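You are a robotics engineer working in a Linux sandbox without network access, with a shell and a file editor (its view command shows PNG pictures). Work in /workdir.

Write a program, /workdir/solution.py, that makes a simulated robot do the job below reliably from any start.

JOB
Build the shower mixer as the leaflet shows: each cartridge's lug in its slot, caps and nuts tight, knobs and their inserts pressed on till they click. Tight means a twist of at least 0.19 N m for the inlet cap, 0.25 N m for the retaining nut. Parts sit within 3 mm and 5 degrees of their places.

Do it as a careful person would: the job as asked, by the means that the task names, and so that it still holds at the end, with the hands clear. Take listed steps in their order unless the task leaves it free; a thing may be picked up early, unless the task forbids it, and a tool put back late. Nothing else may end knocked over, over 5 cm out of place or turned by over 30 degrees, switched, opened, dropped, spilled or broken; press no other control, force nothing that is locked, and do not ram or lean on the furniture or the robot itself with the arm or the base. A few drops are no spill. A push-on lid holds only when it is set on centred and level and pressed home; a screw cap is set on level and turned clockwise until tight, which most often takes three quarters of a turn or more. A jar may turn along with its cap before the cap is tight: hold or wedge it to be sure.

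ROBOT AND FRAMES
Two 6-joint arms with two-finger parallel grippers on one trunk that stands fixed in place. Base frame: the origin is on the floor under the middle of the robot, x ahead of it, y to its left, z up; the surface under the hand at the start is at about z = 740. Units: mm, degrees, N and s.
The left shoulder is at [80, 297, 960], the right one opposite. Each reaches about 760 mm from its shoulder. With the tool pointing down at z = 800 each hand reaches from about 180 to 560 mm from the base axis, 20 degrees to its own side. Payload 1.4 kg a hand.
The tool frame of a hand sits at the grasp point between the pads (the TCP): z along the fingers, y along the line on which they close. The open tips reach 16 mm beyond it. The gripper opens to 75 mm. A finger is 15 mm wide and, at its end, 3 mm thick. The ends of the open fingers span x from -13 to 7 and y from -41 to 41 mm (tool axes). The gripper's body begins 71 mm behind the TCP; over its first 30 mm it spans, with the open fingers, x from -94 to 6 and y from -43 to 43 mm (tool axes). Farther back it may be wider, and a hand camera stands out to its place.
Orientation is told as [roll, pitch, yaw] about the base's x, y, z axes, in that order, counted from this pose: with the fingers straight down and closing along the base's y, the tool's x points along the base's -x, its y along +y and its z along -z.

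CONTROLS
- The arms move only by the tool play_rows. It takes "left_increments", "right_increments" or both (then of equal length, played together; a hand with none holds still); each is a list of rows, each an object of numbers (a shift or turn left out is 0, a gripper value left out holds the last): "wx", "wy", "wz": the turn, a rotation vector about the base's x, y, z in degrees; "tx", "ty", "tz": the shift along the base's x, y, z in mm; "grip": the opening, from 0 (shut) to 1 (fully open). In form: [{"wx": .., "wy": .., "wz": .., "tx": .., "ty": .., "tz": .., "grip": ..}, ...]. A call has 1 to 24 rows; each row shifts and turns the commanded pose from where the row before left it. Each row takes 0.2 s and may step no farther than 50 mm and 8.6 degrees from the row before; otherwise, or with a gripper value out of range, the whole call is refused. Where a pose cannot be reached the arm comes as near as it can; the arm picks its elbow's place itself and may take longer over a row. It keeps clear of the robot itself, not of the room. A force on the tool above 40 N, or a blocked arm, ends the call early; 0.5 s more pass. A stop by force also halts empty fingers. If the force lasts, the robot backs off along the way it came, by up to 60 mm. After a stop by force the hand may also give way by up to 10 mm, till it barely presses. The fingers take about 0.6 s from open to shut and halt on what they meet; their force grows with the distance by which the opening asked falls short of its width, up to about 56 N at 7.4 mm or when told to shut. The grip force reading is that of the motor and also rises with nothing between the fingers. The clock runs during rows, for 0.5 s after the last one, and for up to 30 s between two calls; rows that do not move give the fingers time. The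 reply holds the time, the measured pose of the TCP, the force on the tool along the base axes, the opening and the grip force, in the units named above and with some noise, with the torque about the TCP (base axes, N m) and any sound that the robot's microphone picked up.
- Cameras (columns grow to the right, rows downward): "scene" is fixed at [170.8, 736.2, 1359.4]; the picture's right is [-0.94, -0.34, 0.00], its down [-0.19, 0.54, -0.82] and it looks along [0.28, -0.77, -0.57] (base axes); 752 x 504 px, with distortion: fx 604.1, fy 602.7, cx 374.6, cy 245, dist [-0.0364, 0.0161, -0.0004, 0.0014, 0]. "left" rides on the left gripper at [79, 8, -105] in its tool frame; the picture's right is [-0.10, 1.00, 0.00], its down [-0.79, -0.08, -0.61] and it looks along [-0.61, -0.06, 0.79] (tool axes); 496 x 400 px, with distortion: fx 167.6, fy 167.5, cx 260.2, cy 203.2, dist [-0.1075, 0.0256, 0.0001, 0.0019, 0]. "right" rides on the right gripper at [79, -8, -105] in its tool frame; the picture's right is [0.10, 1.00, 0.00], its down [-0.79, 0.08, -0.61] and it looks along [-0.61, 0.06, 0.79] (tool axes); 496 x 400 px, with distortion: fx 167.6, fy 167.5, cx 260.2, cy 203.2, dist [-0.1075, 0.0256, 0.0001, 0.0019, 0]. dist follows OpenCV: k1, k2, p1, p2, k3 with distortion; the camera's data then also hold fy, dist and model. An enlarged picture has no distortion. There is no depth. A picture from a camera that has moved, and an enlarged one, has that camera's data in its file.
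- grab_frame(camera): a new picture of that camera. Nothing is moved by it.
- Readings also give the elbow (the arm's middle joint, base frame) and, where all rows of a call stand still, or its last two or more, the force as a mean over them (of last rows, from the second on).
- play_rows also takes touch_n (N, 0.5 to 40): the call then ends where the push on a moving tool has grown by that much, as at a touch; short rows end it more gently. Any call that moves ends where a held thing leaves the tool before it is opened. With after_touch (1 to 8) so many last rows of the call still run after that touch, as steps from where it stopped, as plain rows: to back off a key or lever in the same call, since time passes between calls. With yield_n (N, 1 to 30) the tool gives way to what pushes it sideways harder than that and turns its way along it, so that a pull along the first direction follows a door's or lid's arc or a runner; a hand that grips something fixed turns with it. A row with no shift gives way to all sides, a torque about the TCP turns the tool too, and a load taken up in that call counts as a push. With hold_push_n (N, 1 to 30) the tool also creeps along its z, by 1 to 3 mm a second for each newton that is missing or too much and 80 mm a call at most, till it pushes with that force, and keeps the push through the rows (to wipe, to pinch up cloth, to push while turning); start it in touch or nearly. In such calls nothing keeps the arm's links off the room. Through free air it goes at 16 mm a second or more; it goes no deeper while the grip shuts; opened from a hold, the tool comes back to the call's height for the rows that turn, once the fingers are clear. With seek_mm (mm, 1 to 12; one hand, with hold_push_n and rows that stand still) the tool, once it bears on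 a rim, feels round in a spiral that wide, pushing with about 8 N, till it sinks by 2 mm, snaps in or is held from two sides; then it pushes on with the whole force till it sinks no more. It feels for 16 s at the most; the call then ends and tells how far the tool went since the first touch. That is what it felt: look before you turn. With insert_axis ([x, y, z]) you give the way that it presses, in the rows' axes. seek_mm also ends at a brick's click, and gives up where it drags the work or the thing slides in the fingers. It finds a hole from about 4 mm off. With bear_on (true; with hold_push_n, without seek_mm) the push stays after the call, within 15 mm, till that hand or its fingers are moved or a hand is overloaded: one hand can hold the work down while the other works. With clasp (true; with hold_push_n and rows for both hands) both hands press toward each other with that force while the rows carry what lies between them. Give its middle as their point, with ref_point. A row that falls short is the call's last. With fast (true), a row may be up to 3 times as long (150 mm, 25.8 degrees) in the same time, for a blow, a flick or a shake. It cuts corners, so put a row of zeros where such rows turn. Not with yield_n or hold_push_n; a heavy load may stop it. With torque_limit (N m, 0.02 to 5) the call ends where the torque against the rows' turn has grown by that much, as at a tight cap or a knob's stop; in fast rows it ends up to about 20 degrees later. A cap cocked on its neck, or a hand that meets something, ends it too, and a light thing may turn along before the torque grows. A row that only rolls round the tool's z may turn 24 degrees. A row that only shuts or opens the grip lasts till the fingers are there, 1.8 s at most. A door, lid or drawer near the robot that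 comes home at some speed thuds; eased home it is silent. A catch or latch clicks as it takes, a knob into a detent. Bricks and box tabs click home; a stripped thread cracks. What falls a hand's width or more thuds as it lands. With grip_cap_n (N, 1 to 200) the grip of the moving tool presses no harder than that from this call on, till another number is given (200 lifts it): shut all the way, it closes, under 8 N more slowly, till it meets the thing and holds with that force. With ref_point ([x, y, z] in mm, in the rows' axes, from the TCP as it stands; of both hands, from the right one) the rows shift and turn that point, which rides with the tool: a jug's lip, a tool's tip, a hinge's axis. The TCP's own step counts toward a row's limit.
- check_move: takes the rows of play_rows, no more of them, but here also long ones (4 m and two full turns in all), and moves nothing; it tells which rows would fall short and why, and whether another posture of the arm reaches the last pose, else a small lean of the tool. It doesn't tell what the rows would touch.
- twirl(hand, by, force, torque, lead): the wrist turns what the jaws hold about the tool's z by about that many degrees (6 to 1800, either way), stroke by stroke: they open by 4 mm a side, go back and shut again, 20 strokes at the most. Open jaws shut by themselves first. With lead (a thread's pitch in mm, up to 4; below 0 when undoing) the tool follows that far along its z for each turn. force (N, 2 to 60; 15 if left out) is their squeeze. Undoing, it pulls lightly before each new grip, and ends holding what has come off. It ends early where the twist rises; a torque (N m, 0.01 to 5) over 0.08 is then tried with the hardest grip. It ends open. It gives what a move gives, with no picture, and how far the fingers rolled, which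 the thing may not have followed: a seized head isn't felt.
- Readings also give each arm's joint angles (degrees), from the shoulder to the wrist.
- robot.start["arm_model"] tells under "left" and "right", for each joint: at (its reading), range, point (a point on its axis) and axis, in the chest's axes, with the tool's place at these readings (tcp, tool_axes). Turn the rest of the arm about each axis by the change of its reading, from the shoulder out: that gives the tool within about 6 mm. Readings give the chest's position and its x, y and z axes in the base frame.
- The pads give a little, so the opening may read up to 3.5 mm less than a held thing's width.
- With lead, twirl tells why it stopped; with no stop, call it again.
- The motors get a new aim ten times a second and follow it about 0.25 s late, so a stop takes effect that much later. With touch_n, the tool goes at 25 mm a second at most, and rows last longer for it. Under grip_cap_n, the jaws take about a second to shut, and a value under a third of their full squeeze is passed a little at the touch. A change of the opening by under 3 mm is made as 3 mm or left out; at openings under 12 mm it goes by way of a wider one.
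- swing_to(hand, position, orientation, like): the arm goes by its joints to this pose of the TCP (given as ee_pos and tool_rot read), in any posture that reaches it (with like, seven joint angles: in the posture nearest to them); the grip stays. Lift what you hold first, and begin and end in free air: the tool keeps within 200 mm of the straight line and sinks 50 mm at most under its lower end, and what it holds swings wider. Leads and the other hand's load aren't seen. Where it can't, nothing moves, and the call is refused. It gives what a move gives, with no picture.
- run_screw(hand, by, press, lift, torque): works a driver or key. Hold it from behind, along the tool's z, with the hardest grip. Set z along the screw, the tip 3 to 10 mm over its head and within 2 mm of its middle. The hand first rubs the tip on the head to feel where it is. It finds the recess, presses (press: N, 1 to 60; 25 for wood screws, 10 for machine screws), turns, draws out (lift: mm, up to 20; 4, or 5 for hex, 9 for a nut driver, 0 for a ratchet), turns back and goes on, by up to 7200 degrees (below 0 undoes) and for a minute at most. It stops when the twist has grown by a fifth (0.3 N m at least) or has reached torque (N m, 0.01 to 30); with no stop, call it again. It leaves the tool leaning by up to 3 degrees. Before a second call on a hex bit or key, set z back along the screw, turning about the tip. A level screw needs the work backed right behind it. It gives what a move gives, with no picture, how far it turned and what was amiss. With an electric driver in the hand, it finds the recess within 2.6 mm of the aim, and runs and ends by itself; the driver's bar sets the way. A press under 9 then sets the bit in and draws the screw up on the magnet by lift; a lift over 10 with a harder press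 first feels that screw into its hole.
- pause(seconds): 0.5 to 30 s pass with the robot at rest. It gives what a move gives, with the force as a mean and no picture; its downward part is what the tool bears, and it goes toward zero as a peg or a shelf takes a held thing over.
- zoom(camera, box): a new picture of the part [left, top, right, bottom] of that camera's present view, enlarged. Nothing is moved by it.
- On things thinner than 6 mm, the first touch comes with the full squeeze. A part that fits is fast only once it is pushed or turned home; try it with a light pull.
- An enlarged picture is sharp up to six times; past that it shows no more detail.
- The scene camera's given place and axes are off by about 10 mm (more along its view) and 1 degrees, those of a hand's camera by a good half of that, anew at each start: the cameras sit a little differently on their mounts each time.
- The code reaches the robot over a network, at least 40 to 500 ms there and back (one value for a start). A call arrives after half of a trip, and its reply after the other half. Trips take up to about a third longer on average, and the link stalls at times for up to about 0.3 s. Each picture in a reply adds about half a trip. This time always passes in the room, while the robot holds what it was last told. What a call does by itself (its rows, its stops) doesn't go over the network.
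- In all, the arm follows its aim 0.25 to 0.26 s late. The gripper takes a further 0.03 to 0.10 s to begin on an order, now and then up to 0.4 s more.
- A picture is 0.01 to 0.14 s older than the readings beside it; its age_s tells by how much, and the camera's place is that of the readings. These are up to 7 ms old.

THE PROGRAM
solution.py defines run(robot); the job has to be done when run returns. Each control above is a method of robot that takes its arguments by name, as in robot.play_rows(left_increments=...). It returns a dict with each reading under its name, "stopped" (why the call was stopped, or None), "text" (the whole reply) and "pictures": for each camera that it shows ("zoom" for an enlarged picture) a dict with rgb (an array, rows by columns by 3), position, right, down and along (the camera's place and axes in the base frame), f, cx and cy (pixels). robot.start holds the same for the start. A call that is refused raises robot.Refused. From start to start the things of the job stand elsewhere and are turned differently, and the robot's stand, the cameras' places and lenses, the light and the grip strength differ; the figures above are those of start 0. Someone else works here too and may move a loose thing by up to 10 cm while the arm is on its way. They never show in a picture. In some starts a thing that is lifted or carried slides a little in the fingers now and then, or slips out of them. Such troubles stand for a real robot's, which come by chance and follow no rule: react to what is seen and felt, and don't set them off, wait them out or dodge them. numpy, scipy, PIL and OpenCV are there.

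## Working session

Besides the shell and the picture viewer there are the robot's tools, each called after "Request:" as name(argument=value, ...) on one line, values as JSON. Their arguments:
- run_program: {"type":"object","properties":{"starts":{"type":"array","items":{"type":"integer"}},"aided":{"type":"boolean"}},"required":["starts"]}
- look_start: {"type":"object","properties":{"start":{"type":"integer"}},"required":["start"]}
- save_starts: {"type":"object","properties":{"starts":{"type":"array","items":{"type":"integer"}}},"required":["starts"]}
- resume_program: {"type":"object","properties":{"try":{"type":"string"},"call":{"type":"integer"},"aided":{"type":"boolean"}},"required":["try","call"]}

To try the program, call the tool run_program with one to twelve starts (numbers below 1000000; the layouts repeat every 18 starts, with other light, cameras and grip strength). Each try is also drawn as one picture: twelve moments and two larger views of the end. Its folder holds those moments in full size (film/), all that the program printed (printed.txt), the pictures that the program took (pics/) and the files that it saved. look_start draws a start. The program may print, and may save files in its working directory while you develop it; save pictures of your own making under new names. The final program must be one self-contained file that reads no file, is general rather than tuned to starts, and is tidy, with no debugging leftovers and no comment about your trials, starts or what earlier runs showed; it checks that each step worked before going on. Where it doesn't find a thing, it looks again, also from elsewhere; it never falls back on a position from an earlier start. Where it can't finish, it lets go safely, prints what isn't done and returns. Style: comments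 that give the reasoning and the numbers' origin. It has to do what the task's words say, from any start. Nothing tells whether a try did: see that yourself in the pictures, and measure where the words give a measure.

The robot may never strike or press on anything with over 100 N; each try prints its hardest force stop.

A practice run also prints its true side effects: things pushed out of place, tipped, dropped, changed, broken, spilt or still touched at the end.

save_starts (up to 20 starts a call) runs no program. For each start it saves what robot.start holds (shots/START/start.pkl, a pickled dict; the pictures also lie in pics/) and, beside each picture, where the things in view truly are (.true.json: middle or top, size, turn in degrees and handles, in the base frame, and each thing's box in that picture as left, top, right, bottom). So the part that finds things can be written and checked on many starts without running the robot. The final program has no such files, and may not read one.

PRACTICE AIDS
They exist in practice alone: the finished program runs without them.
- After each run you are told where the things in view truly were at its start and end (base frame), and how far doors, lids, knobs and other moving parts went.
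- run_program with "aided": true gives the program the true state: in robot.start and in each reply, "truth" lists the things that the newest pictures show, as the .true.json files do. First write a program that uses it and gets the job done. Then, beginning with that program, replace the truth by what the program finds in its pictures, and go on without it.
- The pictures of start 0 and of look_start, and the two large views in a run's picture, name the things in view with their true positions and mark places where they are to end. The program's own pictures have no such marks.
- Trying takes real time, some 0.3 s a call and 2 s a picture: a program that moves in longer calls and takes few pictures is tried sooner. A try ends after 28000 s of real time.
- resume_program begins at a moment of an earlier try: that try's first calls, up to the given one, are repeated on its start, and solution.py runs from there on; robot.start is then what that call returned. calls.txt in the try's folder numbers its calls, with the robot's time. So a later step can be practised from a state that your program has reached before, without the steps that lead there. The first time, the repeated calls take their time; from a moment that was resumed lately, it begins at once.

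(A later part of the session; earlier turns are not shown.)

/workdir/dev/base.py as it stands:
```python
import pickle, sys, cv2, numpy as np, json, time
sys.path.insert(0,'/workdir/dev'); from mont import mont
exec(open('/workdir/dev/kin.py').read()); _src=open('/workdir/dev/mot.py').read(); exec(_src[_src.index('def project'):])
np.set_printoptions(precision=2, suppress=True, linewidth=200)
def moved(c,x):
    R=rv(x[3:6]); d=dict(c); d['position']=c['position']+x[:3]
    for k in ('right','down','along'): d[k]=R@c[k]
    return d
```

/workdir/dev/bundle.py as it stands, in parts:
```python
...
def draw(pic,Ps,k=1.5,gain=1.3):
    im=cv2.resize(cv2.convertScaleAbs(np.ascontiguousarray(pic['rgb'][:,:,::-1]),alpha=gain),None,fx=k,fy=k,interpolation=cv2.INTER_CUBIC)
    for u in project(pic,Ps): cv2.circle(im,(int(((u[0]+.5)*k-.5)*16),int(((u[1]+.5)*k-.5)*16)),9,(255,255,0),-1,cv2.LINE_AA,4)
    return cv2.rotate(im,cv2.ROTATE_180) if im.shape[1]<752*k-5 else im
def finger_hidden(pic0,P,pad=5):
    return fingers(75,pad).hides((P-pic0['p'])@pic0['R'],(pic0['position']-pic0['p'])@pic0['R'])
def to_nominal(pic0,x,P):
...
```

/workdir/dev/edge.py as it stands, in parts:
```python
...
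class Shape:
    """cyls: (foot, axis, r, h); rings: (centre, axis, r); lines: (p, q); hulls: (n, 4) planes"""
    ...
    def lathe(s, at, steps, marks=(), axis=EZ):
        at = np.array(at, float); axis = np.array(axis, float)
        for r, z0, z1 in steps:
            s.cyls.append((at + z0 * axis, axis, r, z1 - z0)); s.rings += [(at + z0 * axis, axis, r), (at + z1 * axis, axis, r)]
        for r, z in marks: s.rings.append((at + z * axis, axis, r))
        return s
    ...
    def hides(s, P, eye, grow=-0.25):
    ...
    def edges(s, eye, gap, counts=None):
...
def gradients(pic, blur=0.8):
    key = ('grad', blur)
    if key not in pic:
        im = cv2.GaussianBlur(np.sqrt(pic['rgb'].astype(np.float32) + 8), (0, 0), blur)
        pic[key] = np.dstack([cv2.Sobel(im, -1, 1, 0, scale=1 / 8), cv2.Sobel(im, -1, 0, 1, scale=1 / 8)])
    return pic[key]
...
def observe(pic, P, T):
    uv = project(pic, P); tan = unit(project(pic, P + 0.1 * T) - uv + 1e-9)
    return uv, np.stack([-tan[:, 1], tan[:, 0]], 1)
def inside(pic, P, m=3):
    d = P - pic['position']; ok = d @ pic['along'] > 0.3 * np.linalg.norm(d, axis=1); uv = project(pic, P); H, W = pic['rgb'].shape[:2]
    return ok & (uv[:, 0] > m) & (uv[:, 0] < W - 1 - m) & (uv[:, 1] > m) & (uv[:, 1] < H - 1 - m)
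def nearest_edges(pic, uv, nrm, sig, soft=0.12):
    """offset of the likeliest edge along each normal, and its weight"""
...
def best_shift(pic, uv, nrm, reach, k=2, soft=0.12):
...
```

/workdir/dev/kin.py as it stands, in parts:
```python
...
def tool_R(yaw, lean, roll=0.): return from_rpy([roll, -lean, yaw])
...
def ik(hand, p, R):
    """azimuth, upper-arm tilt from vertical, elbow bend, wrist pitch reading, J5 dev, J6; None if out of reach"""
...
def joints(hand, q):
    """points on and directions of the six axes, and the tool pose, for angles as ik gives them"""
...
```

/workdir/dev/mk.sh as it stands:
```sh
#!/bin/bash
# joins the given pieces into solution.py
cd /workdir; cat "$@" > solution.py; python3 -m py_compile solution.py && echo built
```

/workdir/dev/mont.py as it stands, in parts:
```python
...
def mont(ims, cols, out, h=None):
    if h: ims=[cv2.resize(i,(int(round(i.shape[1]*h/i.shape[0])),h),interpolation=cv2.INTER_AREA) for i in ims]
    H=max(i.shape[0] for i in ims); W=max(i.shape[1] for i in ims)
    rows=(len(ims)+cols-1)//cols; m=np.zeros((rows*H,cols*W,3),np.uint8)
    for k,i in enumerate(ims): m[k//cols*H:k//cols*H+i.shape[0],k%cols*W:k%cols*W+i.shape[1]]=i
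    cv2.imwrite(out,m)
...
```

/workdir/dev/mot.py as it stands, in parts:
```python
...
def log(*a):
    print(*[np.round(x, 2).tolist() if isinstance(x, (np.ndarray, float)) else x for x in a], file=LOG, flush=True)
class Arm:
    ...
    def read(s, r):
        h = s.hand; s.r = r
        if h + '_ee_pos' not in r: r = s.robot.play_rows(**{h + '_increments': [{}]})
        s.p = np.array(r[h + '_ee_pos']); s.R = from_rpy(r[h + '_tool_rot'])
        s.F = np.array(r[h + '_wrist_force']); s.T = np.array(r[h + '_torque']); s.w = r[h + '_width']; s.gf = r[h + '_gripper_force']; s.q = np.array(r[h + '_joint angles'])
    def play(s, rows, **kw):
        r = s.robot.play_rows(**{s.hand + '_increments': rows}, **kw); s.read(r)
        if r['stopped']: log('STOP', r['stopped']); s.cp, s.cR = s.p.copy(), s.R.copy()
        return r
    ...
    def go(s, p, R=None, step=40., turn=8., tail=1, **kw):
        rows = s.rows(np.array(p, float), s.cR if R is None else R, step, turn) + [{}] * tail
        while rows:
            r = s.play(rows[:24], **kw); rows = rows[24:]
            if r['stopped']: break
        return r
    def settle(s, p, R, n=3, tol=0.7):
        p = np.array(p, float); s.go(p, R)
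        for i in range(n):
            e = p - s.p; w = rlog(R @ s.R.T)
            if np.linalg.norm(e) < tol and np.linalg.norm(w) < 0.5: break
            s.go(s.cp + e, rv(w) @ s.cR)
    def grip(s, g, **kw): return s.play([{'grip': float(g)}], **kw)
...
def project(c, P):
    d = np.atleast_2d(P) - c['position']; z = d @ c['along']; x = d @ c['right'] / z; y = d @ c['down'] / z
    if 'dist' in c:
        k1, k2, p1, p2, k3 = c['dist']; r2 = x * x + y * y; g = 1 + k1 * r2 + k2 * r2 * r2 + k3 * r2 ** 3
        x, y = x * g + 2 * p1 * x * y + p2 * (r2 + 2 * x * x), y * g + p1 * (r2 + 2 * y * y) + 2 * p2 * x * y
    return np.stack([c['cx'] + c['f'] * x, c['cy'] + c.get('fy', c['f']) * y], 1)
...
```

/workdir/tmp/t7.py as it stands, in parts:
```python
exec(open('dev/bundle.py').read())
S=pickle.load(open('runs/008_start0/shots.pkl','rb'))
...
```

Request:
run_program(starts=[2])

```text
start 2: the program ran to its end; ended at 31 s after 34 calls; force stops 0; side effects: none; picture: runs/009_start2/film.png
truly, at the start (base frame, mm): check valve middle [383.0, -52.0, 748.0], turned 134.0 degrees; inlet filter middle [517.0, -127.0, 747.0], turned 18.0 degrees; check valve middle [350.0, 176.0, 748.0], turned 57.0 degrees; inlet filter middle [520.0, -239.0, 747.0], turned -59.0 degrees; thermostatic cartridge middle [395.0, 220.0, 780.0], turned 21.0 degrees; trim sleeve middle [476.0, 272.0, 761.0], turned 0.0 degrees; diverter cartridge middle [637.0, -74.0, 774.0], turned 73.0 degrees; trim sleeve middle [604.0, -161.0, 761.0], turned -96.0 degrees; temperature stop ring middle [384.0, 340.0, 745.0], turned -174.0 degrees; face plate middle [453.0, 51.0, 744.0], turned -87.0 degrees; inlet cap middle [637.0, 87.0, 750.0], turned -122.0 degrees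; inlet cap middle [369.0, -100.0, 750.0], turned 26.0 degrees; retaining nut middle [583.0, 232.0, 746.0], turned -156.0 degrees; temperature knob middle [336.0, 259.0, 756.0], turned -166.0 degrees; knob insert middle [394.0, 279.0, 748.0], turned 153.0 degrees; retaining nut middle [355.0, -208.0, 746.0], turned -148.0 degrees
truly, at the end (base frame, mm): check valve middle [383.0, -52.0, 748.0], turned 134.0 degrees; inlet filter middle [517.0, -127.0, 747.0], turned 18.0 degrees; check valve middle [350.0, 176.0, 748.0], turned 57.0 degrees; inlet filter middle [520.0, -239.0, 747.0], turned -59.0 degrees; thermostatic cartridge middle [395.0, 220.0, 780.0], turned 21.0 degrees; trim sleeve middle [476.0, 272.0, 761.0], turned 0.0 degrees; diverter cartridge middle [637.0, -74.0, 774.0], turned 73.0 degrees; trim sleeve middle [604.0, -161.0, 761.0], turned -96.0 degrees; temperature stop ring middle [384.0, 340.0, 745.0], turned -174.0 degrees; face plate middle [453.0, 51.0, 744.0], turned -87.0 degrees; inlet cap middle [637.0, 87.0, 750.0], turned -122.0 degrees; inlet cap middle [369.0, -100.0, 750.0], turned 26.0 degrees; retaining nut middle [583.0, 232.0, 746.0], turned -156.0 degrees; temperature knob middle [336.0, 259.0, 756.0], turned -166.0 degrees; knob insert middle [394.0, 279.0, 748.0], turned 153.0 degrees; retaining nut middle [355.0, -208.0, 746.0], turned -148.0 degrees
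```

```bash
cd /workdir; cat runs/009_start2/log.txt; cat > tmp/t9.py <<'EOF'
exec(open('dev/base.py').read())
S=pickle.load(open('runs/009_start2/shots.pkl','rb'))
def im(s,g=1.6): 
    i=cv2.convertScaleAbs(np.ascontiguousarray(s['rgb'][:,:,::-1]),alpha=g); return cv2.rotate(i,cv2.ROTATE_180) if i.shape[1]<600 else i
Z=[s for s in S if s['box'] is not None and s['cam']!='scene']
mont([im(Z[i]) for i in (0,2,6,1,3,7)],3,'tmp/a.png')
Z=[s for s in S if s['box'] is not None and s['cam']=='scene']
mont([im(Z[i]) for i in (0,3)],2,'tmp/b.png')
EOF
python3 tmp/t9.py
```

```text
left 75.0 0.0
right 75.0 0.0
left 40.9 0.1
right 40.9 0.0
left 15.0 0.0
right 15.0 0.0
left 0.0 40.6
right 0.0 39.7
```

View /workdir/tmp/a.png

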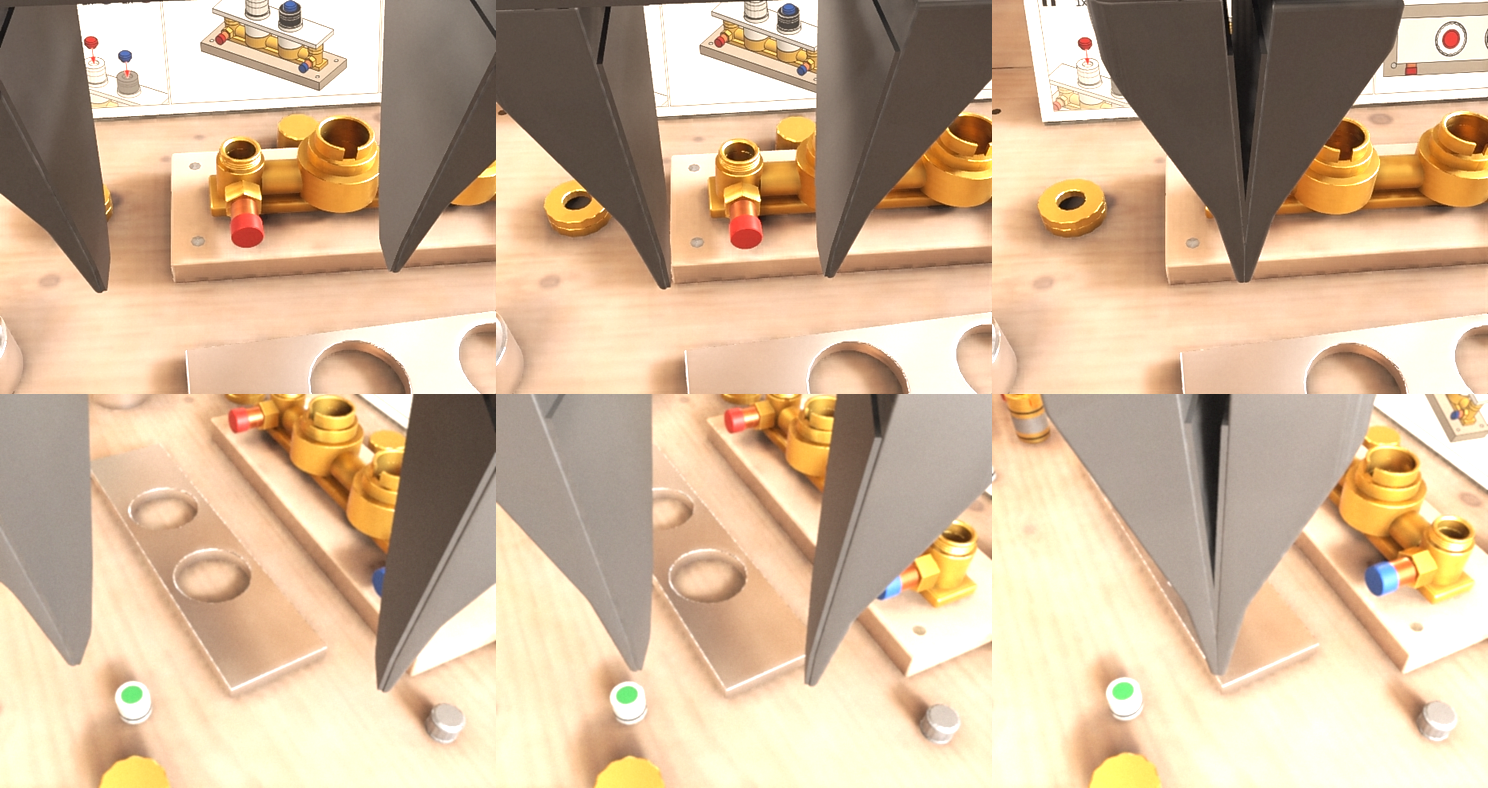

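View /workdir/tmp/b.png

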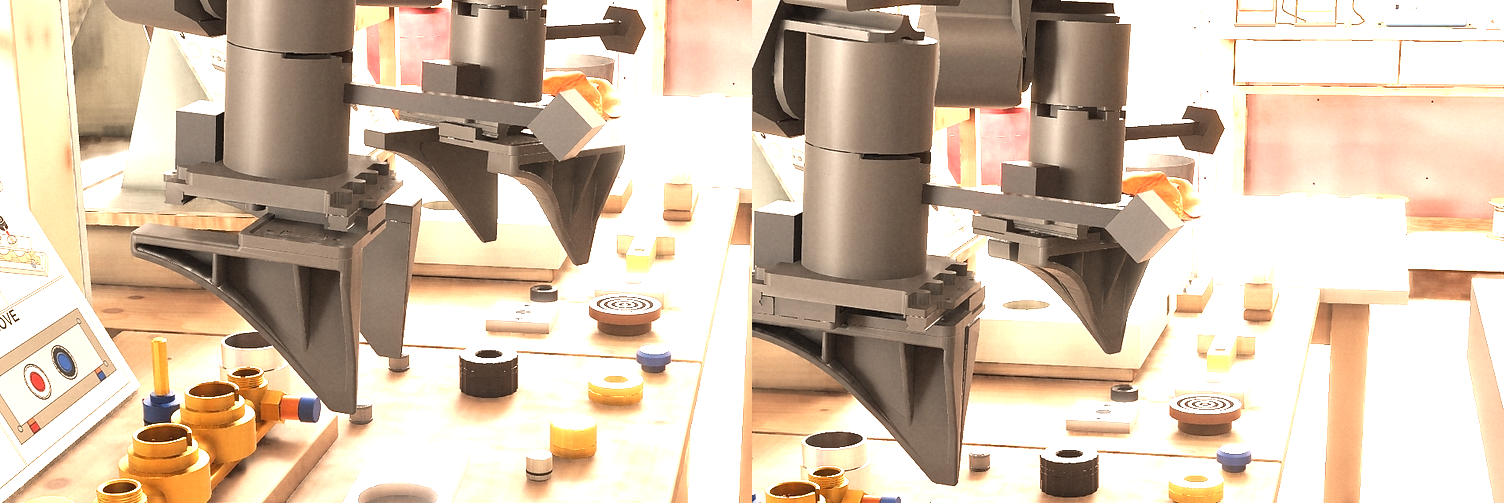

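```bash
cd /workdir; cat > tmp/t10.py <<'EOF'
exec(open('dev/bundle.py').read())
from scipy.optimize import least_squares
S=pickle.load(open('runs/009_start2/shots.pkl','rb'))
Z=[s for s in S if s['box'] is not None and s['cam']!='scene']
def tool_cam(s):
    c={k:v for k,v in s.items()}; c['position']=(s['position']-s['p'])@s['R']
    for k in ('right','down','along'): c[k]=s[k]@s['R']
    return c
Z=[tool_cam(s) for s in Z]
print([z['position'] for z in Z[:2]])
D=dict(ya=1.5,yk=7,zk=-5,yb=24,zb=-40,xb=7,xt=-2,xf=-40,yf=1.5,yt=0)
keys=list(D)
def outline(d,w):
    s=Shape()
    for g in (1,-1):
        pts=np.array([(d['xb'],d['yb'],d['zb']),(7,d['yk'],d['zk']),(7,d['ya'],16),(7,d['yt'],16),(d['xt'],d['yt'],16),(d['xf'],d['yf'],-30)],float); pts[:,1]=g*(pts[:,1]+w/2)
        s.lines+=[(pts[i],pts[i+1]) for i in range(5) if w>10 or i<3]
    return s
picks={0:[(101,291),(396,271)],2:[(666-496,288),(829-496,277)],1:[(77,665-394),(383,691-394)],3:[(638-496,671-394),(809-496,686-394)]}
X=np.zeros((2,6))
for h in (0,1):
    def f(x):
        r=[]
        for i in (h,h+2):
            c=moved(Z[i],x); H,W=c['rgb'].shape[:2]
            for g,u in zip((1,-1),picks[i]): r+=list(project(c,np.array([7,g*(Z[i]['w']/2+1),16]))[0]-[W-1-u[0],H-1-u[1]])
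        return np.r_[r,x/[6,6,6,.5,.5,.5]]
    X[h]=least_squares(f,np.zeros(6)).x
print(X)
for it,sig in enumerate([8]*6+[4]*6+[2]*8+[1.2]*8):
    nd=len(keys); N=nd+12; A=np.zeros((N,N)); bb=np.zeros(N)
    for i,pic in enumerate(Z):
        h=i%2; c=moved(pic,X[h]); o=outline(D,pic['w']); P,T=o.edges(c['position'],.5); ok=inside(c,P); gradients(pic); gradients(pic,1.5)
        uv,n=observe(c,P[ok],T[ok]); off,w=nearest_edges(c,uv,n,sig,soft=.4); J=np.zeros((ok.sum(),N))
        for k in range(6):
            x=X[h].copy(); x[k]+=.01; J[:,nd+6*h+k]=((project(moved(pic,x),P[ok])-uv)*n).sum(1)/.01
        for k,key in enumerate(keys):
            d=dict(D); d[key]+=.01; J[:,k]=((project(c,outline(d,pic['w']).edges(c['position'],1,o.counts)[0][ok])-uv)*n).sum(1)/.01
        A+=J.T@(J*w[:,None]); bb+=J.T@(w*off)
    pr=np.r_[np.zeros(nd),np.tile([.1,.1,.1,30,30,30],2)]; pr[keys.index('yt')]=1e5
    dx=np.linalg.solve(A+np.diag(pr)+np.eye(N)*1,bb-pr*np.r_[np.zeros(nd),X.ravel()])
    for k,key in enumerate(keys): D[key]+=dx[k]
    X+=dx[nd:].reshape(2,6)
print({k:round(float(v),2) for k,v in D.items()}); print(X)
mont([draw(moved(Z[i],X[i%2]),outline(D,Z[i]['w']).edges(Z[i]['position'],1.5)[0],k=1,gain=1.5) for i in (0,4,6,1,5,7)],3,'tmp/a.png')
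EOF
python3 tmp/t10.py
```

```text
[array([  79.95,    6.91, -105.36]), array([  79.44,   -7.64, -104.13])]
[[-1.34  0.23  4.05  0.43  0.02 -0.64]
 [-4.12 -3.73  7.73 -0.06  0.01 -0.06]]
{'ya': 2.61, 'yk': 7.51, 'zk': -11.54, 'yb': 18.68, 'zb': -45.48, 'xb': 10.38, 'xt': -7.07, 'xf': -45.24, 'yf': 1.65, 'yt': -0.06}
[[-0.34  0.5   2.09  0.47  0.06 -0.54]
 [-4.11 -2.95  8.24  0.38 -0.05  0.2 ]]
```

View /workdir/tmp/a.png

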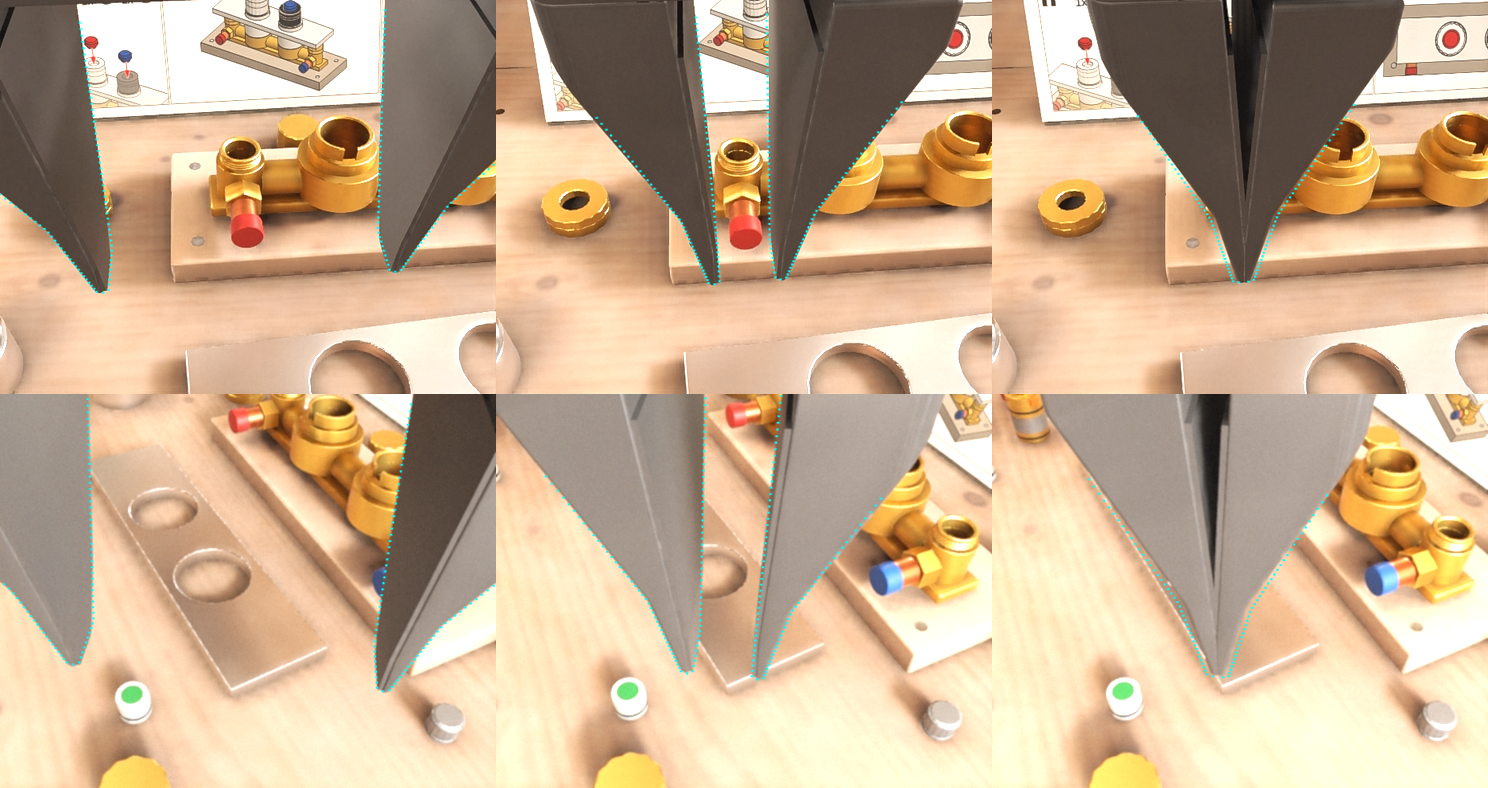

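```bash
cd /workdir
cat > dev/e5.py <<'EOF'
def qof(A): return ik(A.hand, A.p, A.R)
def qrows(A, qs):
    rows = []
    for q in qs:
        _, _, p, R = joints(A.hand, q); rows += A.rows(p, R, 45, 8.4)
    return rows
def run(robot):
    rng = np.random.default_rng(0)
    A = Arm(robot, 'left'); R = tool_R(-25, 30); p0 = np.array([540., 100, 900])
    A.go(p0, R)
    q0 = ik('left', p0, R); s = np.sign(ik('left', p0 - [0, 0, 5], R) - q0 + 1e-3); log('signs', s)
    for mode in ('plain', 'return', 'dither'):
        for k in range(5):
            tgt = p0 + rng.uniform(-3, 3, 3); qt = ik('left', tgt, R); out = []
            qc = ik('left', A.cp, A.cR) + qt - qof(A)
            for it in range(4):
                if mode == 'plain': qs = [qc]
                elif mode == 'return':
                    a = s * np.array([.8, 1.5, 1.5, 1.5, 1.5, 1.5]); qs = [qc - a, qc - a, qc - a / 2, qc]
                else:
                    a = s * np.array([.5, 1., 1., 1., 1., 1.]); qs = [qc + a * f for f in (-1, -1, .8, .8, -.6, -.6, .45, .45, -.3, -.3, .15, 0)]
                A.play(qrows(A, qs) + [{}, {}])
                out.append(np.round(A.p - tgt, 1).tolist()); lag = qc - qof(A)
                qc = qc + (qt - qof(A))
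            log(mode, out, 'lag', lag)
    # what the command is after a stop by touch
    A.settle((430, 140, 790), tool_R(0, 0), 1); A.grip(0.1)
    log('before', A.p, A.cp, A.F)
    r = A.play([{'tz': -10}] * 6, touch_n=4); log(r['text'])
    r = A.play([{}] * 3); log(A.p, A.F)
    r = A.play([{'tz': -3}, {}, {}]); log('-3', A.p, A.F)
    r = A.play([{'tz': -3}, {}, {}]); log('-6', A.p, A.F)
    r = A.play([{'tz': -6}, {}, {}]); log('-12', A.p, A.F)
    r = A.play([{'tz': -6}, {}, {}]); log('-18', A.p, A.F)
    r = A.play([{'tz': 19}, {'tz': 19}, {}, {}]); log('+20', A.p, A.F)
EOF
dev/mk.sh dev/kin.py dev/mot.py dev/e5.py
```

```text
built
```

Request:
run_program(starts=[3], aided=true)

```text
start 3: the program ran to its end; ended at 162 s after 71 calls; force stops 0; side effects: none; picture: runs/010_start3/film.png
truly, at the start (base frame, mm): check valve middle [625.0, 294.0, 748.0], turned 44.0 degrees; inlet filter middle [327.0, 3.0, 747.0], turned 143.0 degrees; check valve middle [632.0, 13.0, 748.0], turned 25.0 degrees; inlet filter middle [475.0, 257.0, 747.0], turned -87.0 degrees; thermostatic cartridge middle [494.0, 44.0, 780.0], turned 130.0 degrees; trim sleeve middle [556.0, 251.0, 761.0], turned 29.0 degrees; diverter cartridge middle [677.0, -209.0, 774.0], turned -166.0 degrees; trim sleeve middle [541.0, -267.0, 761.0], turned -92.0 degrees; temperature stop ring middle [622.0, 216.0, 745.0], turned 93.0 degrees; face plate middle [412.0, 40.0, 744.0], turned -82.0 degrees; inlet cap middle [488.0, -139.0, 750.0], turned 80.0 degrees; inlet cap middle [368.0, -199.0, 750.0], turned -91.0 degrees; retaining nut middle [482.0, 201.0, 746.0], turned 120.0 degrees; temperature knob middle [414.0, 285.0, 756.0], turned 10.0 degrees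; knob insert middle [358.0, 214.0, 748.0], turned -16.0 degrees; retaining nut middle [570.0, -189.0, 746.0], turned -180.0 degrees
truly, at the end (base frame, mm): check valve middle [625.0, 294.0, 748.0], turned 44.0 degrees; inlet filter middle [327.0, 3.0, 747.0], turned 143.0 degrees; check valve middle [632.0, 13.0, 748.0], turned 25.0 degrees; inlet filter middle [475.0, 257.0, 747.0], turned -87.0 degrees; thermostatic cartridge middle [494.0, 44.0, 780.0], turned 130.0 degrees; trim sleeve middle [556.0, 251.0, 761.0], turned 29.0 degrees; diverter cartridge middle [677.0, -209.0, 774.0], turned -166.0 degrees; trim sleeve middle [541.0, -267.0, 761.0], turned -92.0 degrees; temperature stop ring middle [622.0, 216.0, 745.0], turned 93.0 degrees; face plate middle [412.0, 40.0, 744.0], turned -82.0 degrees; inlet cap middle [488.0, -139.0, 750.0], turned 80.0 degrees; inlet cap middle [368.0, -199.0, 750.0], turned -91.0 degrees; retaining nut middle [482.0, 201.0, 746.0], turned 120.0 degrees; temperature knob middle [414.0, 285.0, 756.0], turned 10.0 degrees; knob insert middle [358.0, 214.0, 748.0], turned -16.0 degrees; retaining nut middle [570.0, -189.0, 746.0], turned -180.0 degrees
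```

```bash
cd /workdir; cat runs/010_start3/log.txt
```

```text
signs [1.0, 1.0, 1.0, -1.0, 1.0, 1.0]
plain [[1.5, -2.7, 2.1], [1.9, -2.1, 1.2], [1.2, -1.0, -0.1], [1.2, -0.8, -0.1]] lag [0.0, 0.42, 0.1, 0.38, 0.04, 0.32]
plain [[1.3, -1.3, -9.1], [-2.4, 0.4, -2.7], [-1.9, 0.5, -0.4], [-0.9, 0.6, -0.1]] lag [0.16, -1.0, 0.32, -0.41, -0.17, -0.2]
plain [[-3.5, 1.2, 2.7], [3.1, -1.3, 8.2], [3.4, -1.3, 4.7], [1.5, 0.0, 0.0]] lag [0.16, 0.59, 0.5, 0.12, -0.21, 0.17]
plain [[-0.9, -0.3, -0.0], [-0.9, -0.4, -1.9], [-0.2, 0.4, -1.8], [-0.8, 1.0, -4.6]] lag [0.13, -0.16, 0.23, -0.07, -0.05, -0.12]
plain [[-0.4, 4.0, -5.3], [0.2, -1.5, 1.3], [0.3, -1.2, 1.4], [0.6, -0.3, 1.2]] lag [-0.01, -0.34, 0.27, -0.03, 0.12, 0.35]
return [[-2.0, -2.3, 5.3], [2.3, -0.7, 5.0], [-0.5, 1.1, 0.7], [-0.7, -0.8, -0.5]] lag [0.18, 0.86, 0.31, -0.28, 0.41, 0.24]
return [[0.9, -0.1, 2.6], [0.1, -1.2, -0.7], [-0.4, 1.4, -1.7], [-0.8, 0.8, -4.1]] lag [0.16, 0.45, 0.25, -0.21, 0.26, 0.18]
return [[-0.3, -0.5, -2.1], [-0.2, -0.7, 1.6], [1.1, -0.3, 5.3], [0.1, 0.2, 0.6]] lag [0.28, 0.95, 0.48, -0.33, 0.33, 0.41]
return [[-0.6, 0.8, -2.9], [0.6, -0.2, -4.2], [-0.5, 0.8, -0.6], [0.5, -0.1, 0.7]] lag [0.14, 0.35, 0.06, 0.18, 0.38, 0.54]
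return [[-0.3, -1.0, 4.8], [-0.3, -1.0, 2.4], [1.1, -0.3, -1.2], [-1.1, 0.7, -6.3]] lag [0.32, 0.28, 0.09, 0.21, 0.33, 0.3]
dither [[-1.1, 4.7, -6.1], [1.1, -0.4, 0.4], [0.6, -0.0, -0.6], [0.1, 0.6, -0.2]] lag [-0.13, -0.5, 0.2, -0.0, 0.13, 0.19]
dither [[-0.0, 0.0, -0.3], [-1.4, 1.0, 0.5], [-0.1, -1.7, 1.8], [0.2, -0.3, 0.0]] lag [-0.01, 0.11, -0.43, 0.32, 0.13, -0.01]
dither [[1.2, 0.1, -0.3], [-1.0, 0.9, -2.0], [0.2, -0.3, 2.3], [-0.3, -0.1, 1.4]] lag [0.01, 0.1, -0.07, -0.13, -0.08, -0.03]
dither [[-0.7, 0.2, 0.6], [1.2, 0.5, 0.8], [0.8, -0.2, 0.9], [0.2, 0.1, -0.1]] lag [-0.14, 0.19, 0.15, -0.15, 0.1, 0.1]
dither [[-1.7, 0.8, -1.6], [0.9, -1.0, -0.2], [-0.8, 0.1, 0.3], [-0.4, 0.4, -2.4]] lag [-0.11, 0.01, -0.32, 0.0, 0.17, 0.08]
before [426.6, 141.3, 787.5] [424.4, 141.6, 782.7] [-0.9, 0.0, 0.2]
STOP stopped in row 4 (left hand): the force on the tool changed by as much as was asked; the commanded pose now lies on the row's line, as far along as the tool got
time_s: 153.1
left_ee_pos: [426.8, 141.5, 765.1]
left_tool_rot: [0.2, 0.8, 0.0]
left_wrist_force: [0.4, 1.0, 1.5]
left_torque: [0.01, -0.01, -0.03]
left_width: 7.0
left_gripper_force: 0.0
left_joint angles: [21.1, 50.5, 0.0, 82.5, 47.9, 89.9, 21.1]
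left_elbow: [268.9, 220.0, 1128.1]
right_ee_pos: [288.1, -425.3, 1005.6]
right_tool_rot: [-0.7, 0.0, -0.1]
right_wrist_force: [1.4, -0.1, -0.5]
right_torque: [0.01, 0.01, -0.01]
right_width: 75.0
right_gripper_force: 0.2
right_joint angles: [-24.4, 5.9, 0.0, 92.6, 81.3, 90.6, -24.3]
right_elbow: [102.9, -318.8, 1223.1]
left joints allow a turn about the tool's z of: [140.0, -100.0]
chest position: [-0.2, -0.0, 959.9]
chest axes: [[1.0, 0.0, 0.0], [0.0, 1.0, 0.0], [0.0, 0.0, 1.0]]
stopped in row 4 (left hand): the force on the tool changed by as much as was asked; the commanded pose now lies on the row's line, as far along as the tool got
[426.8, 141.5, 765.2] [1.2, 0.1, 0.9]
-3 [426.9, 141.5, 765.1] [1.7, -0.2, 2.0]
-6 [426.8, 141.3, 765.0] [-0.8, -0.4, 1.4]
-12 [426.9, 141.4, 764.9] [0.0, -0.3, 4.9]
-18 [426.8, 141.3, 764.7] [0.5, -0.3, 7.1]
+20 [416.8, 145.1, 774.7] [-0.1, -0.1, -0.2]
```

```bash
cd /workdir
cat > tmp/t11.py <<'EOF'
exec(open('dev/bundle.py').read())
S=pickle.load(open('runs/007_start1/shots.pkl','rb'))[1:]
DIM={'check valve':dict(r=8,h=15,g=5.3,o1=3,o2=5),'inlet filter':dict(r=8,h=14,h1=12.7,rt=6.6),'inlet cap':dict(r=14.8,h=20,g=6.5),'retaining nut':dict(r=18.8,h=13,g=7,b=8.5),'temperature stop ring':dict(r=11.3,h=11,b=5.5),
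'trim sleeve':dict(r=23.5,h1=26,r2=21.5,h=42,b=19),'temperature knob':dict(r=20.8,h=32,g=15.5,g2=26,b=9.5),'knob insert':dict(r=9,h1=8,r2=13,h2=13.5,r3=10,h=16),
'thermostatic cartridge':dict(r=13,h1=38,r2=7.5,h2=42,r3=4.9,h=80,o1=3.5,o2=6.5,o3=24,o4=27),'diverter cartridge':dict(r=13,h1=30,r2=8,h2=34,r3=4.9,h=68,o1=4,o2=6,o3=14,o4=16)}
def make(n,d):
    r=d['r'];h=d['h']
    if n=='check valve': a=([(r,0,h)],[(d['g'],h),(r,d['o1']),(r,d['o2'])])
    elif n=='inlet filter': a=([(r,0,d['h1'])],[(d['rt'],h)])
    elif n=='inlet cap': a=([(r,0,h)],[(r,d['g'])])
    elif n=='retaining nut': a=([(r,0,h)],[(r,d['g']),(d['b'],h)])
    elif n=='temperature stop ring': a=([(r,0,h)],[(d['b'],h)])
    elif n=='trim sleeve': a=([(r,0,d['h1']),(d['r2'],d['h1'],h)],[(d['b'],h)])
    elif n=='temperature knob': a=([(r,0,h)],[(r,d['g']),(r,d['g2']),(d['b'],h)])
    elif n=='knob insert': a=([(r,0,d['h1']),(d['r2'],d['h1'],d['h2'])],[(d['r3'],h)])
    else: a=([(r,0,d['h1']),(d['r2'],d['h1'],d['h2']),(d['r3'],d['h2'],h)],[(r,d['o%d'%k]) for k in (1,2,3,4)])
    return Shape().lathe((0,0,0),*a)
S=[s for s in S if s['name'] in DIM and s['thing']['centre'][:2] not in ([587,-49],[592,228])]
for s in S: gradients(s); gradients(s,1.5); s['xy']=np.array([*s['thing']['centre'][:2],740.]); s['d']=np.zeros(3)
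from scipy.optimize import least_squares
tg=[]
for s in S:
    sh=make(s['name'],DIM[s['name']]); eye=s['position']-s['xy']; P,T=sh.edges(eye,.7); ok=~sh.hides(P,eye); uv,n=observe(s,P[ok]+s['xy'],T[ok]); d,sc=best_shift(s,uv,n,130); tg.append(project(s,s['xy'])[0]+d)
r=least_squares(lambda x:np.r_[np.concatenate([project(moved(s,x),s['xy'])[0]-t for s,t in zip(S,tg)])/2,x/[10,10,10,1,1,1]],np.zeros(6),loss='cauchy'); X=r.x; print(X,np.round(r.fun[:-6]*2))
keys=[(n,k) for n in DIM for k in DIM[n]]; nd=len(keys); N=nd+6+2*len(S)
for it,sig in enumerate([4]*5+[3]*6+[2]*8+[1.5]*6):
    A=np.zeros((N,N)); bb=np.zeros(N); ims=[]
    for i,s in enumerate(S):
        c=moved(s,X); t=s['xy']+s['d']; sh=make(s['name'],DIM[s['name']]); eye=c['position']-t; P,T=sh.edges(eye,.5); ok=~sh.hides(P,eye)&inside(c,P+t)
        uv,n=observe(c,P[ok]+t,T[ok]); off,w=nearest_edges(c,uv,n,sig); J=np.zeros((ok.sum(),N)); g=lambda cc,Q:((project(cc,Q)-uv)*n).sum(1)/.01
        for k in range(6): J[:,nd+k]=g(moved(s,X+.01*np.eye(6)[k]),P[ok]+t)
        for k in range(2): J[:,nd+6+2*i+k]=g(c,P[ok]+t+.01*np.eye(3)[k])
        for k,(nm,key) in enumerate(keys):
            if nm==s['name'] and it>3: d=dict(DIM[nm]); d[key]+=.01; J[:,k]=g(c,make(nm,d).edges(eye,1,sh.counts)[0][ok]+t)
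        A+=J.T@(J*w[:,None]); bb+=J.T@(w*off)
        if sig==1.5:
            im=draw(c,P[ok][::3]+t,k=1,gain=1.2); u=project(c,t+[0,0,DIM[s['name']]['h']/2])[0]; ims.append(cv2.getRectSubPix(im,(300,370),tuple(u)))
    pr=np.r_[np.zeros(nd+6),np.full(2*len(S),200.)]
    dx=np.linalg.solve(A+np.diag(pr)+np.eye(N)*5,bb-pr*np.r_[np.zeros(nd+6),np.concatenate([s['d'][:2] for s in S])])
    for k,(nm,key) in enumerate(keys): DIM[nm][key]+=dx[k]
    X=X+dx[nd:nd+6]
    for i,s in enumerate(S): s['d'][:2]+=dx[nd+6+2*i:nd+8+2*i]
for n in DIM: print(n,{k:round(float(v),2) for k,v in DIM[n].items()})
print(X, np.abs([s['d'] for s in S]).max())
seen=set(); mont([im for im,s in zip(ims[::-1],S[::-1]) if not (s['name'] in seen or seen.add(s['name']))],5,'tmp/a.png')
EOF
python3 tmp/t11.py
```

```text
[-5.59  2.81 -2.94 -0.18  0.23  0.17] [-1.  1. -2. -0.  0.  1.  1. -0.  3. -0.  3. -2.  5. -0.  1.  1.  0. -0. -3. -1. -0. -1. -1. -0. -4.  3.]
check valve {'r': 8.02, 'h': 14.12, 'g': 7.97, 'o1': 3.69, 'o2': 5.3}
inlet filter {'r': 7.9, 'h': 12.9, 'h1': 12.91, 'rt': 7.95}
inlet cap {'r': 14.77, 'h': 19.09, 'g': 6.76}
retaining nut {'r': 19.21, 'h': 12.66, 'g': 6.7, 'b': 8.57}
temperature stop ring {'r': 11.69, 'h': 10.88, 'b': 6.62}
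trim sleeve {'r': 24.49, 'h1': 25.76, 'r2': 22.49, 'h': 41.66, 'b': 20.06}
temperature knob {'r': 20.76, 'h': 31.58, 'g': 14.56, 'g2': 24.83, 'b': 10.37}
knob insert {'r': 8.5, 'h1': 7.05, 'r2': 13.0, 'h2': 13.31, 'r3': 10.41, 'h': 15.76}
thermostatic cartridge {'r': 13.01, 'h1': 37.22, 'r2': 7.8, 'h2': 41.91, 'r3': 4.81, 'h': 77.74, 'o1': 3.13, 'o2': 4.96, 'o3': 25.95, 'o4': 25.95}
diverter cartridge {'r': 13.08, 'h1': 30.48, 'r2': 7.61, 'h2': 31.02, 'r3': 4.99, 'h': 66.95, 'o1': 4.06, 'o2': 5.71, 'o3': 13.06, 'o4': 14.73}
[-4.89  2.96 -3.9  -0.15  0.27  0.19] 0.6475514888306627
```

View /workdir/tmp/a.png

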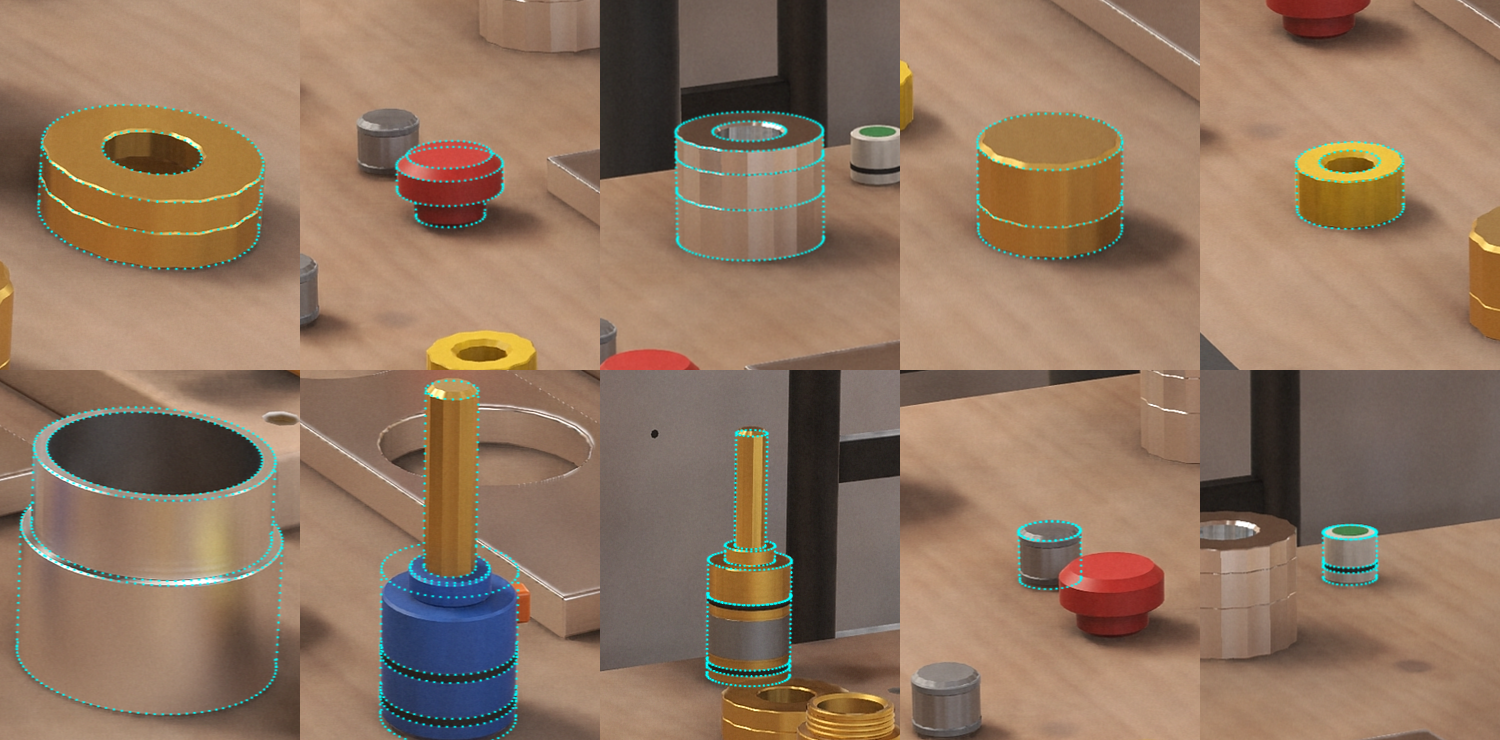

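```bash
cd /workdir
cat > dev/e6.py <<'EOF'
def qof(A):
    q = A.q; s = -1 if A.hand == 'left' else 1
    return np.array([s * q[0], q[1], q[3], q[4], -s * (90 - q[5]) * -1, -s * q[6]])
def qrows(A, qs):
    rows = []
    for q in qs:
        _, _, p, R = joints(A.hand, q); rows += A.rows(p, R, 45, 8.4)
    return rows
def run(robot):
    out = {}
    for hand, sg in (('left', 1), ('right', -1)):
        A = Arm(robot, hand); R = tool_R(-20 * sg, 30); p0 = np.array([550., 130 * sg, 900])
        A.go(p0, R); q0 = ik(hand, p0, R); rec = []
        def do(qs, tag):
            A.play(qrows(A, qs)); rec.append((tag, qs[-1] - q0, A.q.copy(), ik(hand, A.p, A.R) - q0, A.F.copy()))
        for a in np.r_[np.arange(0, 2.5, .12), np.arange(2.5, -1.5, -.12)]: do([q0 + a * np.array([1, 1, -1, -1, 1, 1])], 'ramp')
        for rep in range(4):
            for amp in (2, 4):
                for s in (1, -1):
                    a = s * amp * np.array([.5, 1, -1, -1, 1, 1]); do([q0 - a] * 2, 'x'); do([q0 - a * f for f in (.75, .5, .25, 0, 0, 0)], 'app%d' % (s * amp))
        for rep in range(6):
            s = (-1) ** rep; a = s * np.array([.5, 1.3, -1., -.8, .8, .8])
            do([q0 + a * f * (-1) ** (k // 2) for k, f in enumerate(np.linspace(1.2, .15, 22))] + [q0, q0], 'd2')
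            do([q0 + a * f * (-1) ** k for k, f in enumerate(np.linspace(2, .15, 22))] + [q0, q0], 'd1')
            do([q0 + a * f * (-1) ** k for k, f in enumerate(np.linspace(2, .2, 10))] + [q0, q0], 'd1s')
        out[hand] = rec; A.go((350, 350 * sg, 950), tool_R(0, 0))
    pickle.dump(out, open('rec.pkl', 'wb'))
EOF
dev/mk.sh dev/kin.py dev/mot.py dev/e6.py
```

```text
built
```

Request:
run_program(starts=[4], aided=true)

```text
start 4: the program ran to its end; ended at 437 s after 214 calls; force stops 0; side effects: none; picture: runs/011_start4/film.png
truly, at the start (base frame, mm): check valve middle [448.0, -94.0, 748.0], turned 103.0 degrees; inlet filter middle [345.0, 154.0, 747.0], turned -66.0 degrees; check valve middle [416.0, 242.0, 748.0], turned 51.0 degrees; inlet filter middle [430.0, -199.0, 747.0], turned -176.0 degrees; thermostatic cartridge middle [640.0, 27.0, 780.0], turned -5.0 degrees; trim sleeve middle [635.0, 284.0, 761.0], turned -92.0 degrees; diverter cartridge middle [387.0, -113.0, 774.0], turned 34.0 degrees; trim sleeve middle [622.0, -227.0, 761.0], turned -150.0 degrees; temperature stop ring middle [428.0, 334.0, 745.0], turned -56.0 degrees; face plate middle [444.0, 71.0, 744.0], turned -89.0 degrees; inlet cap middle [345.0, 102.0, 750.0], turned -18.0 degrees; inlet cap middle [345.0, 274.0, 750.0], turned -26.0 degrees; retaining nut middle [493.0, 227.0, 746.0], turned 85.0 degrees; temperature knob middle [525.0, 327.0, 756.0], turned -27.0 degrees; knob insert middle [586.0, 226.0, 748.0], turned 58.0 degrees; retaining nut middle [364.0, -268.0, 746.0], turned -150.0 degrees
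truly, at the end (base frame, mm): check valve middle [448.0, -94.0, 748.0], turned 103.0 degrees; inlet filter middle [345.0, 154.0, 747.0], turned -66.0 degrees; check valve middle [416.0, 242.0, 748.0], turned 51.0 degrees; inlet filter middle [430.0, -199.0, 747.0], turned -176.0 degrees; thermostatic cartridge middle [640.0, 27.0, 780.0], turned -5.0 degrees; trim sleeve middle [635.0, 284.0, 761.0], turned -92.0 degrees; diverter cartridge middle [387.0, -113.0, 774.0], turned 34.0 degrees; trim sleeve middle [622.0, -227.0, 761.0], turned -150.0 degrees; temperature stop ring middle [428.0, 334.0, 745.0], turned -56.0 degrees; face plate middle [444.0, 71.0, 744.0], turned -89.0 degrees; inlet cap middle [345.0, 102.0, 750.0], turned -18.0 degrees; inlet cap middle [345.0, 274.0, 750.0], turned -26.0 degrees; retaining nut middle [493.0, 227.0, 746.0], turned 85.0 degrees; temperature knob middle [525.0, 327.0, 756.0], turned -27.0 degrees; knob insert middle [586.0, 226.0, 748.0], turned 58.0 degrees; retaining nut middle [364.0, -268.0, 746.0], turned -150.0 degrees
```

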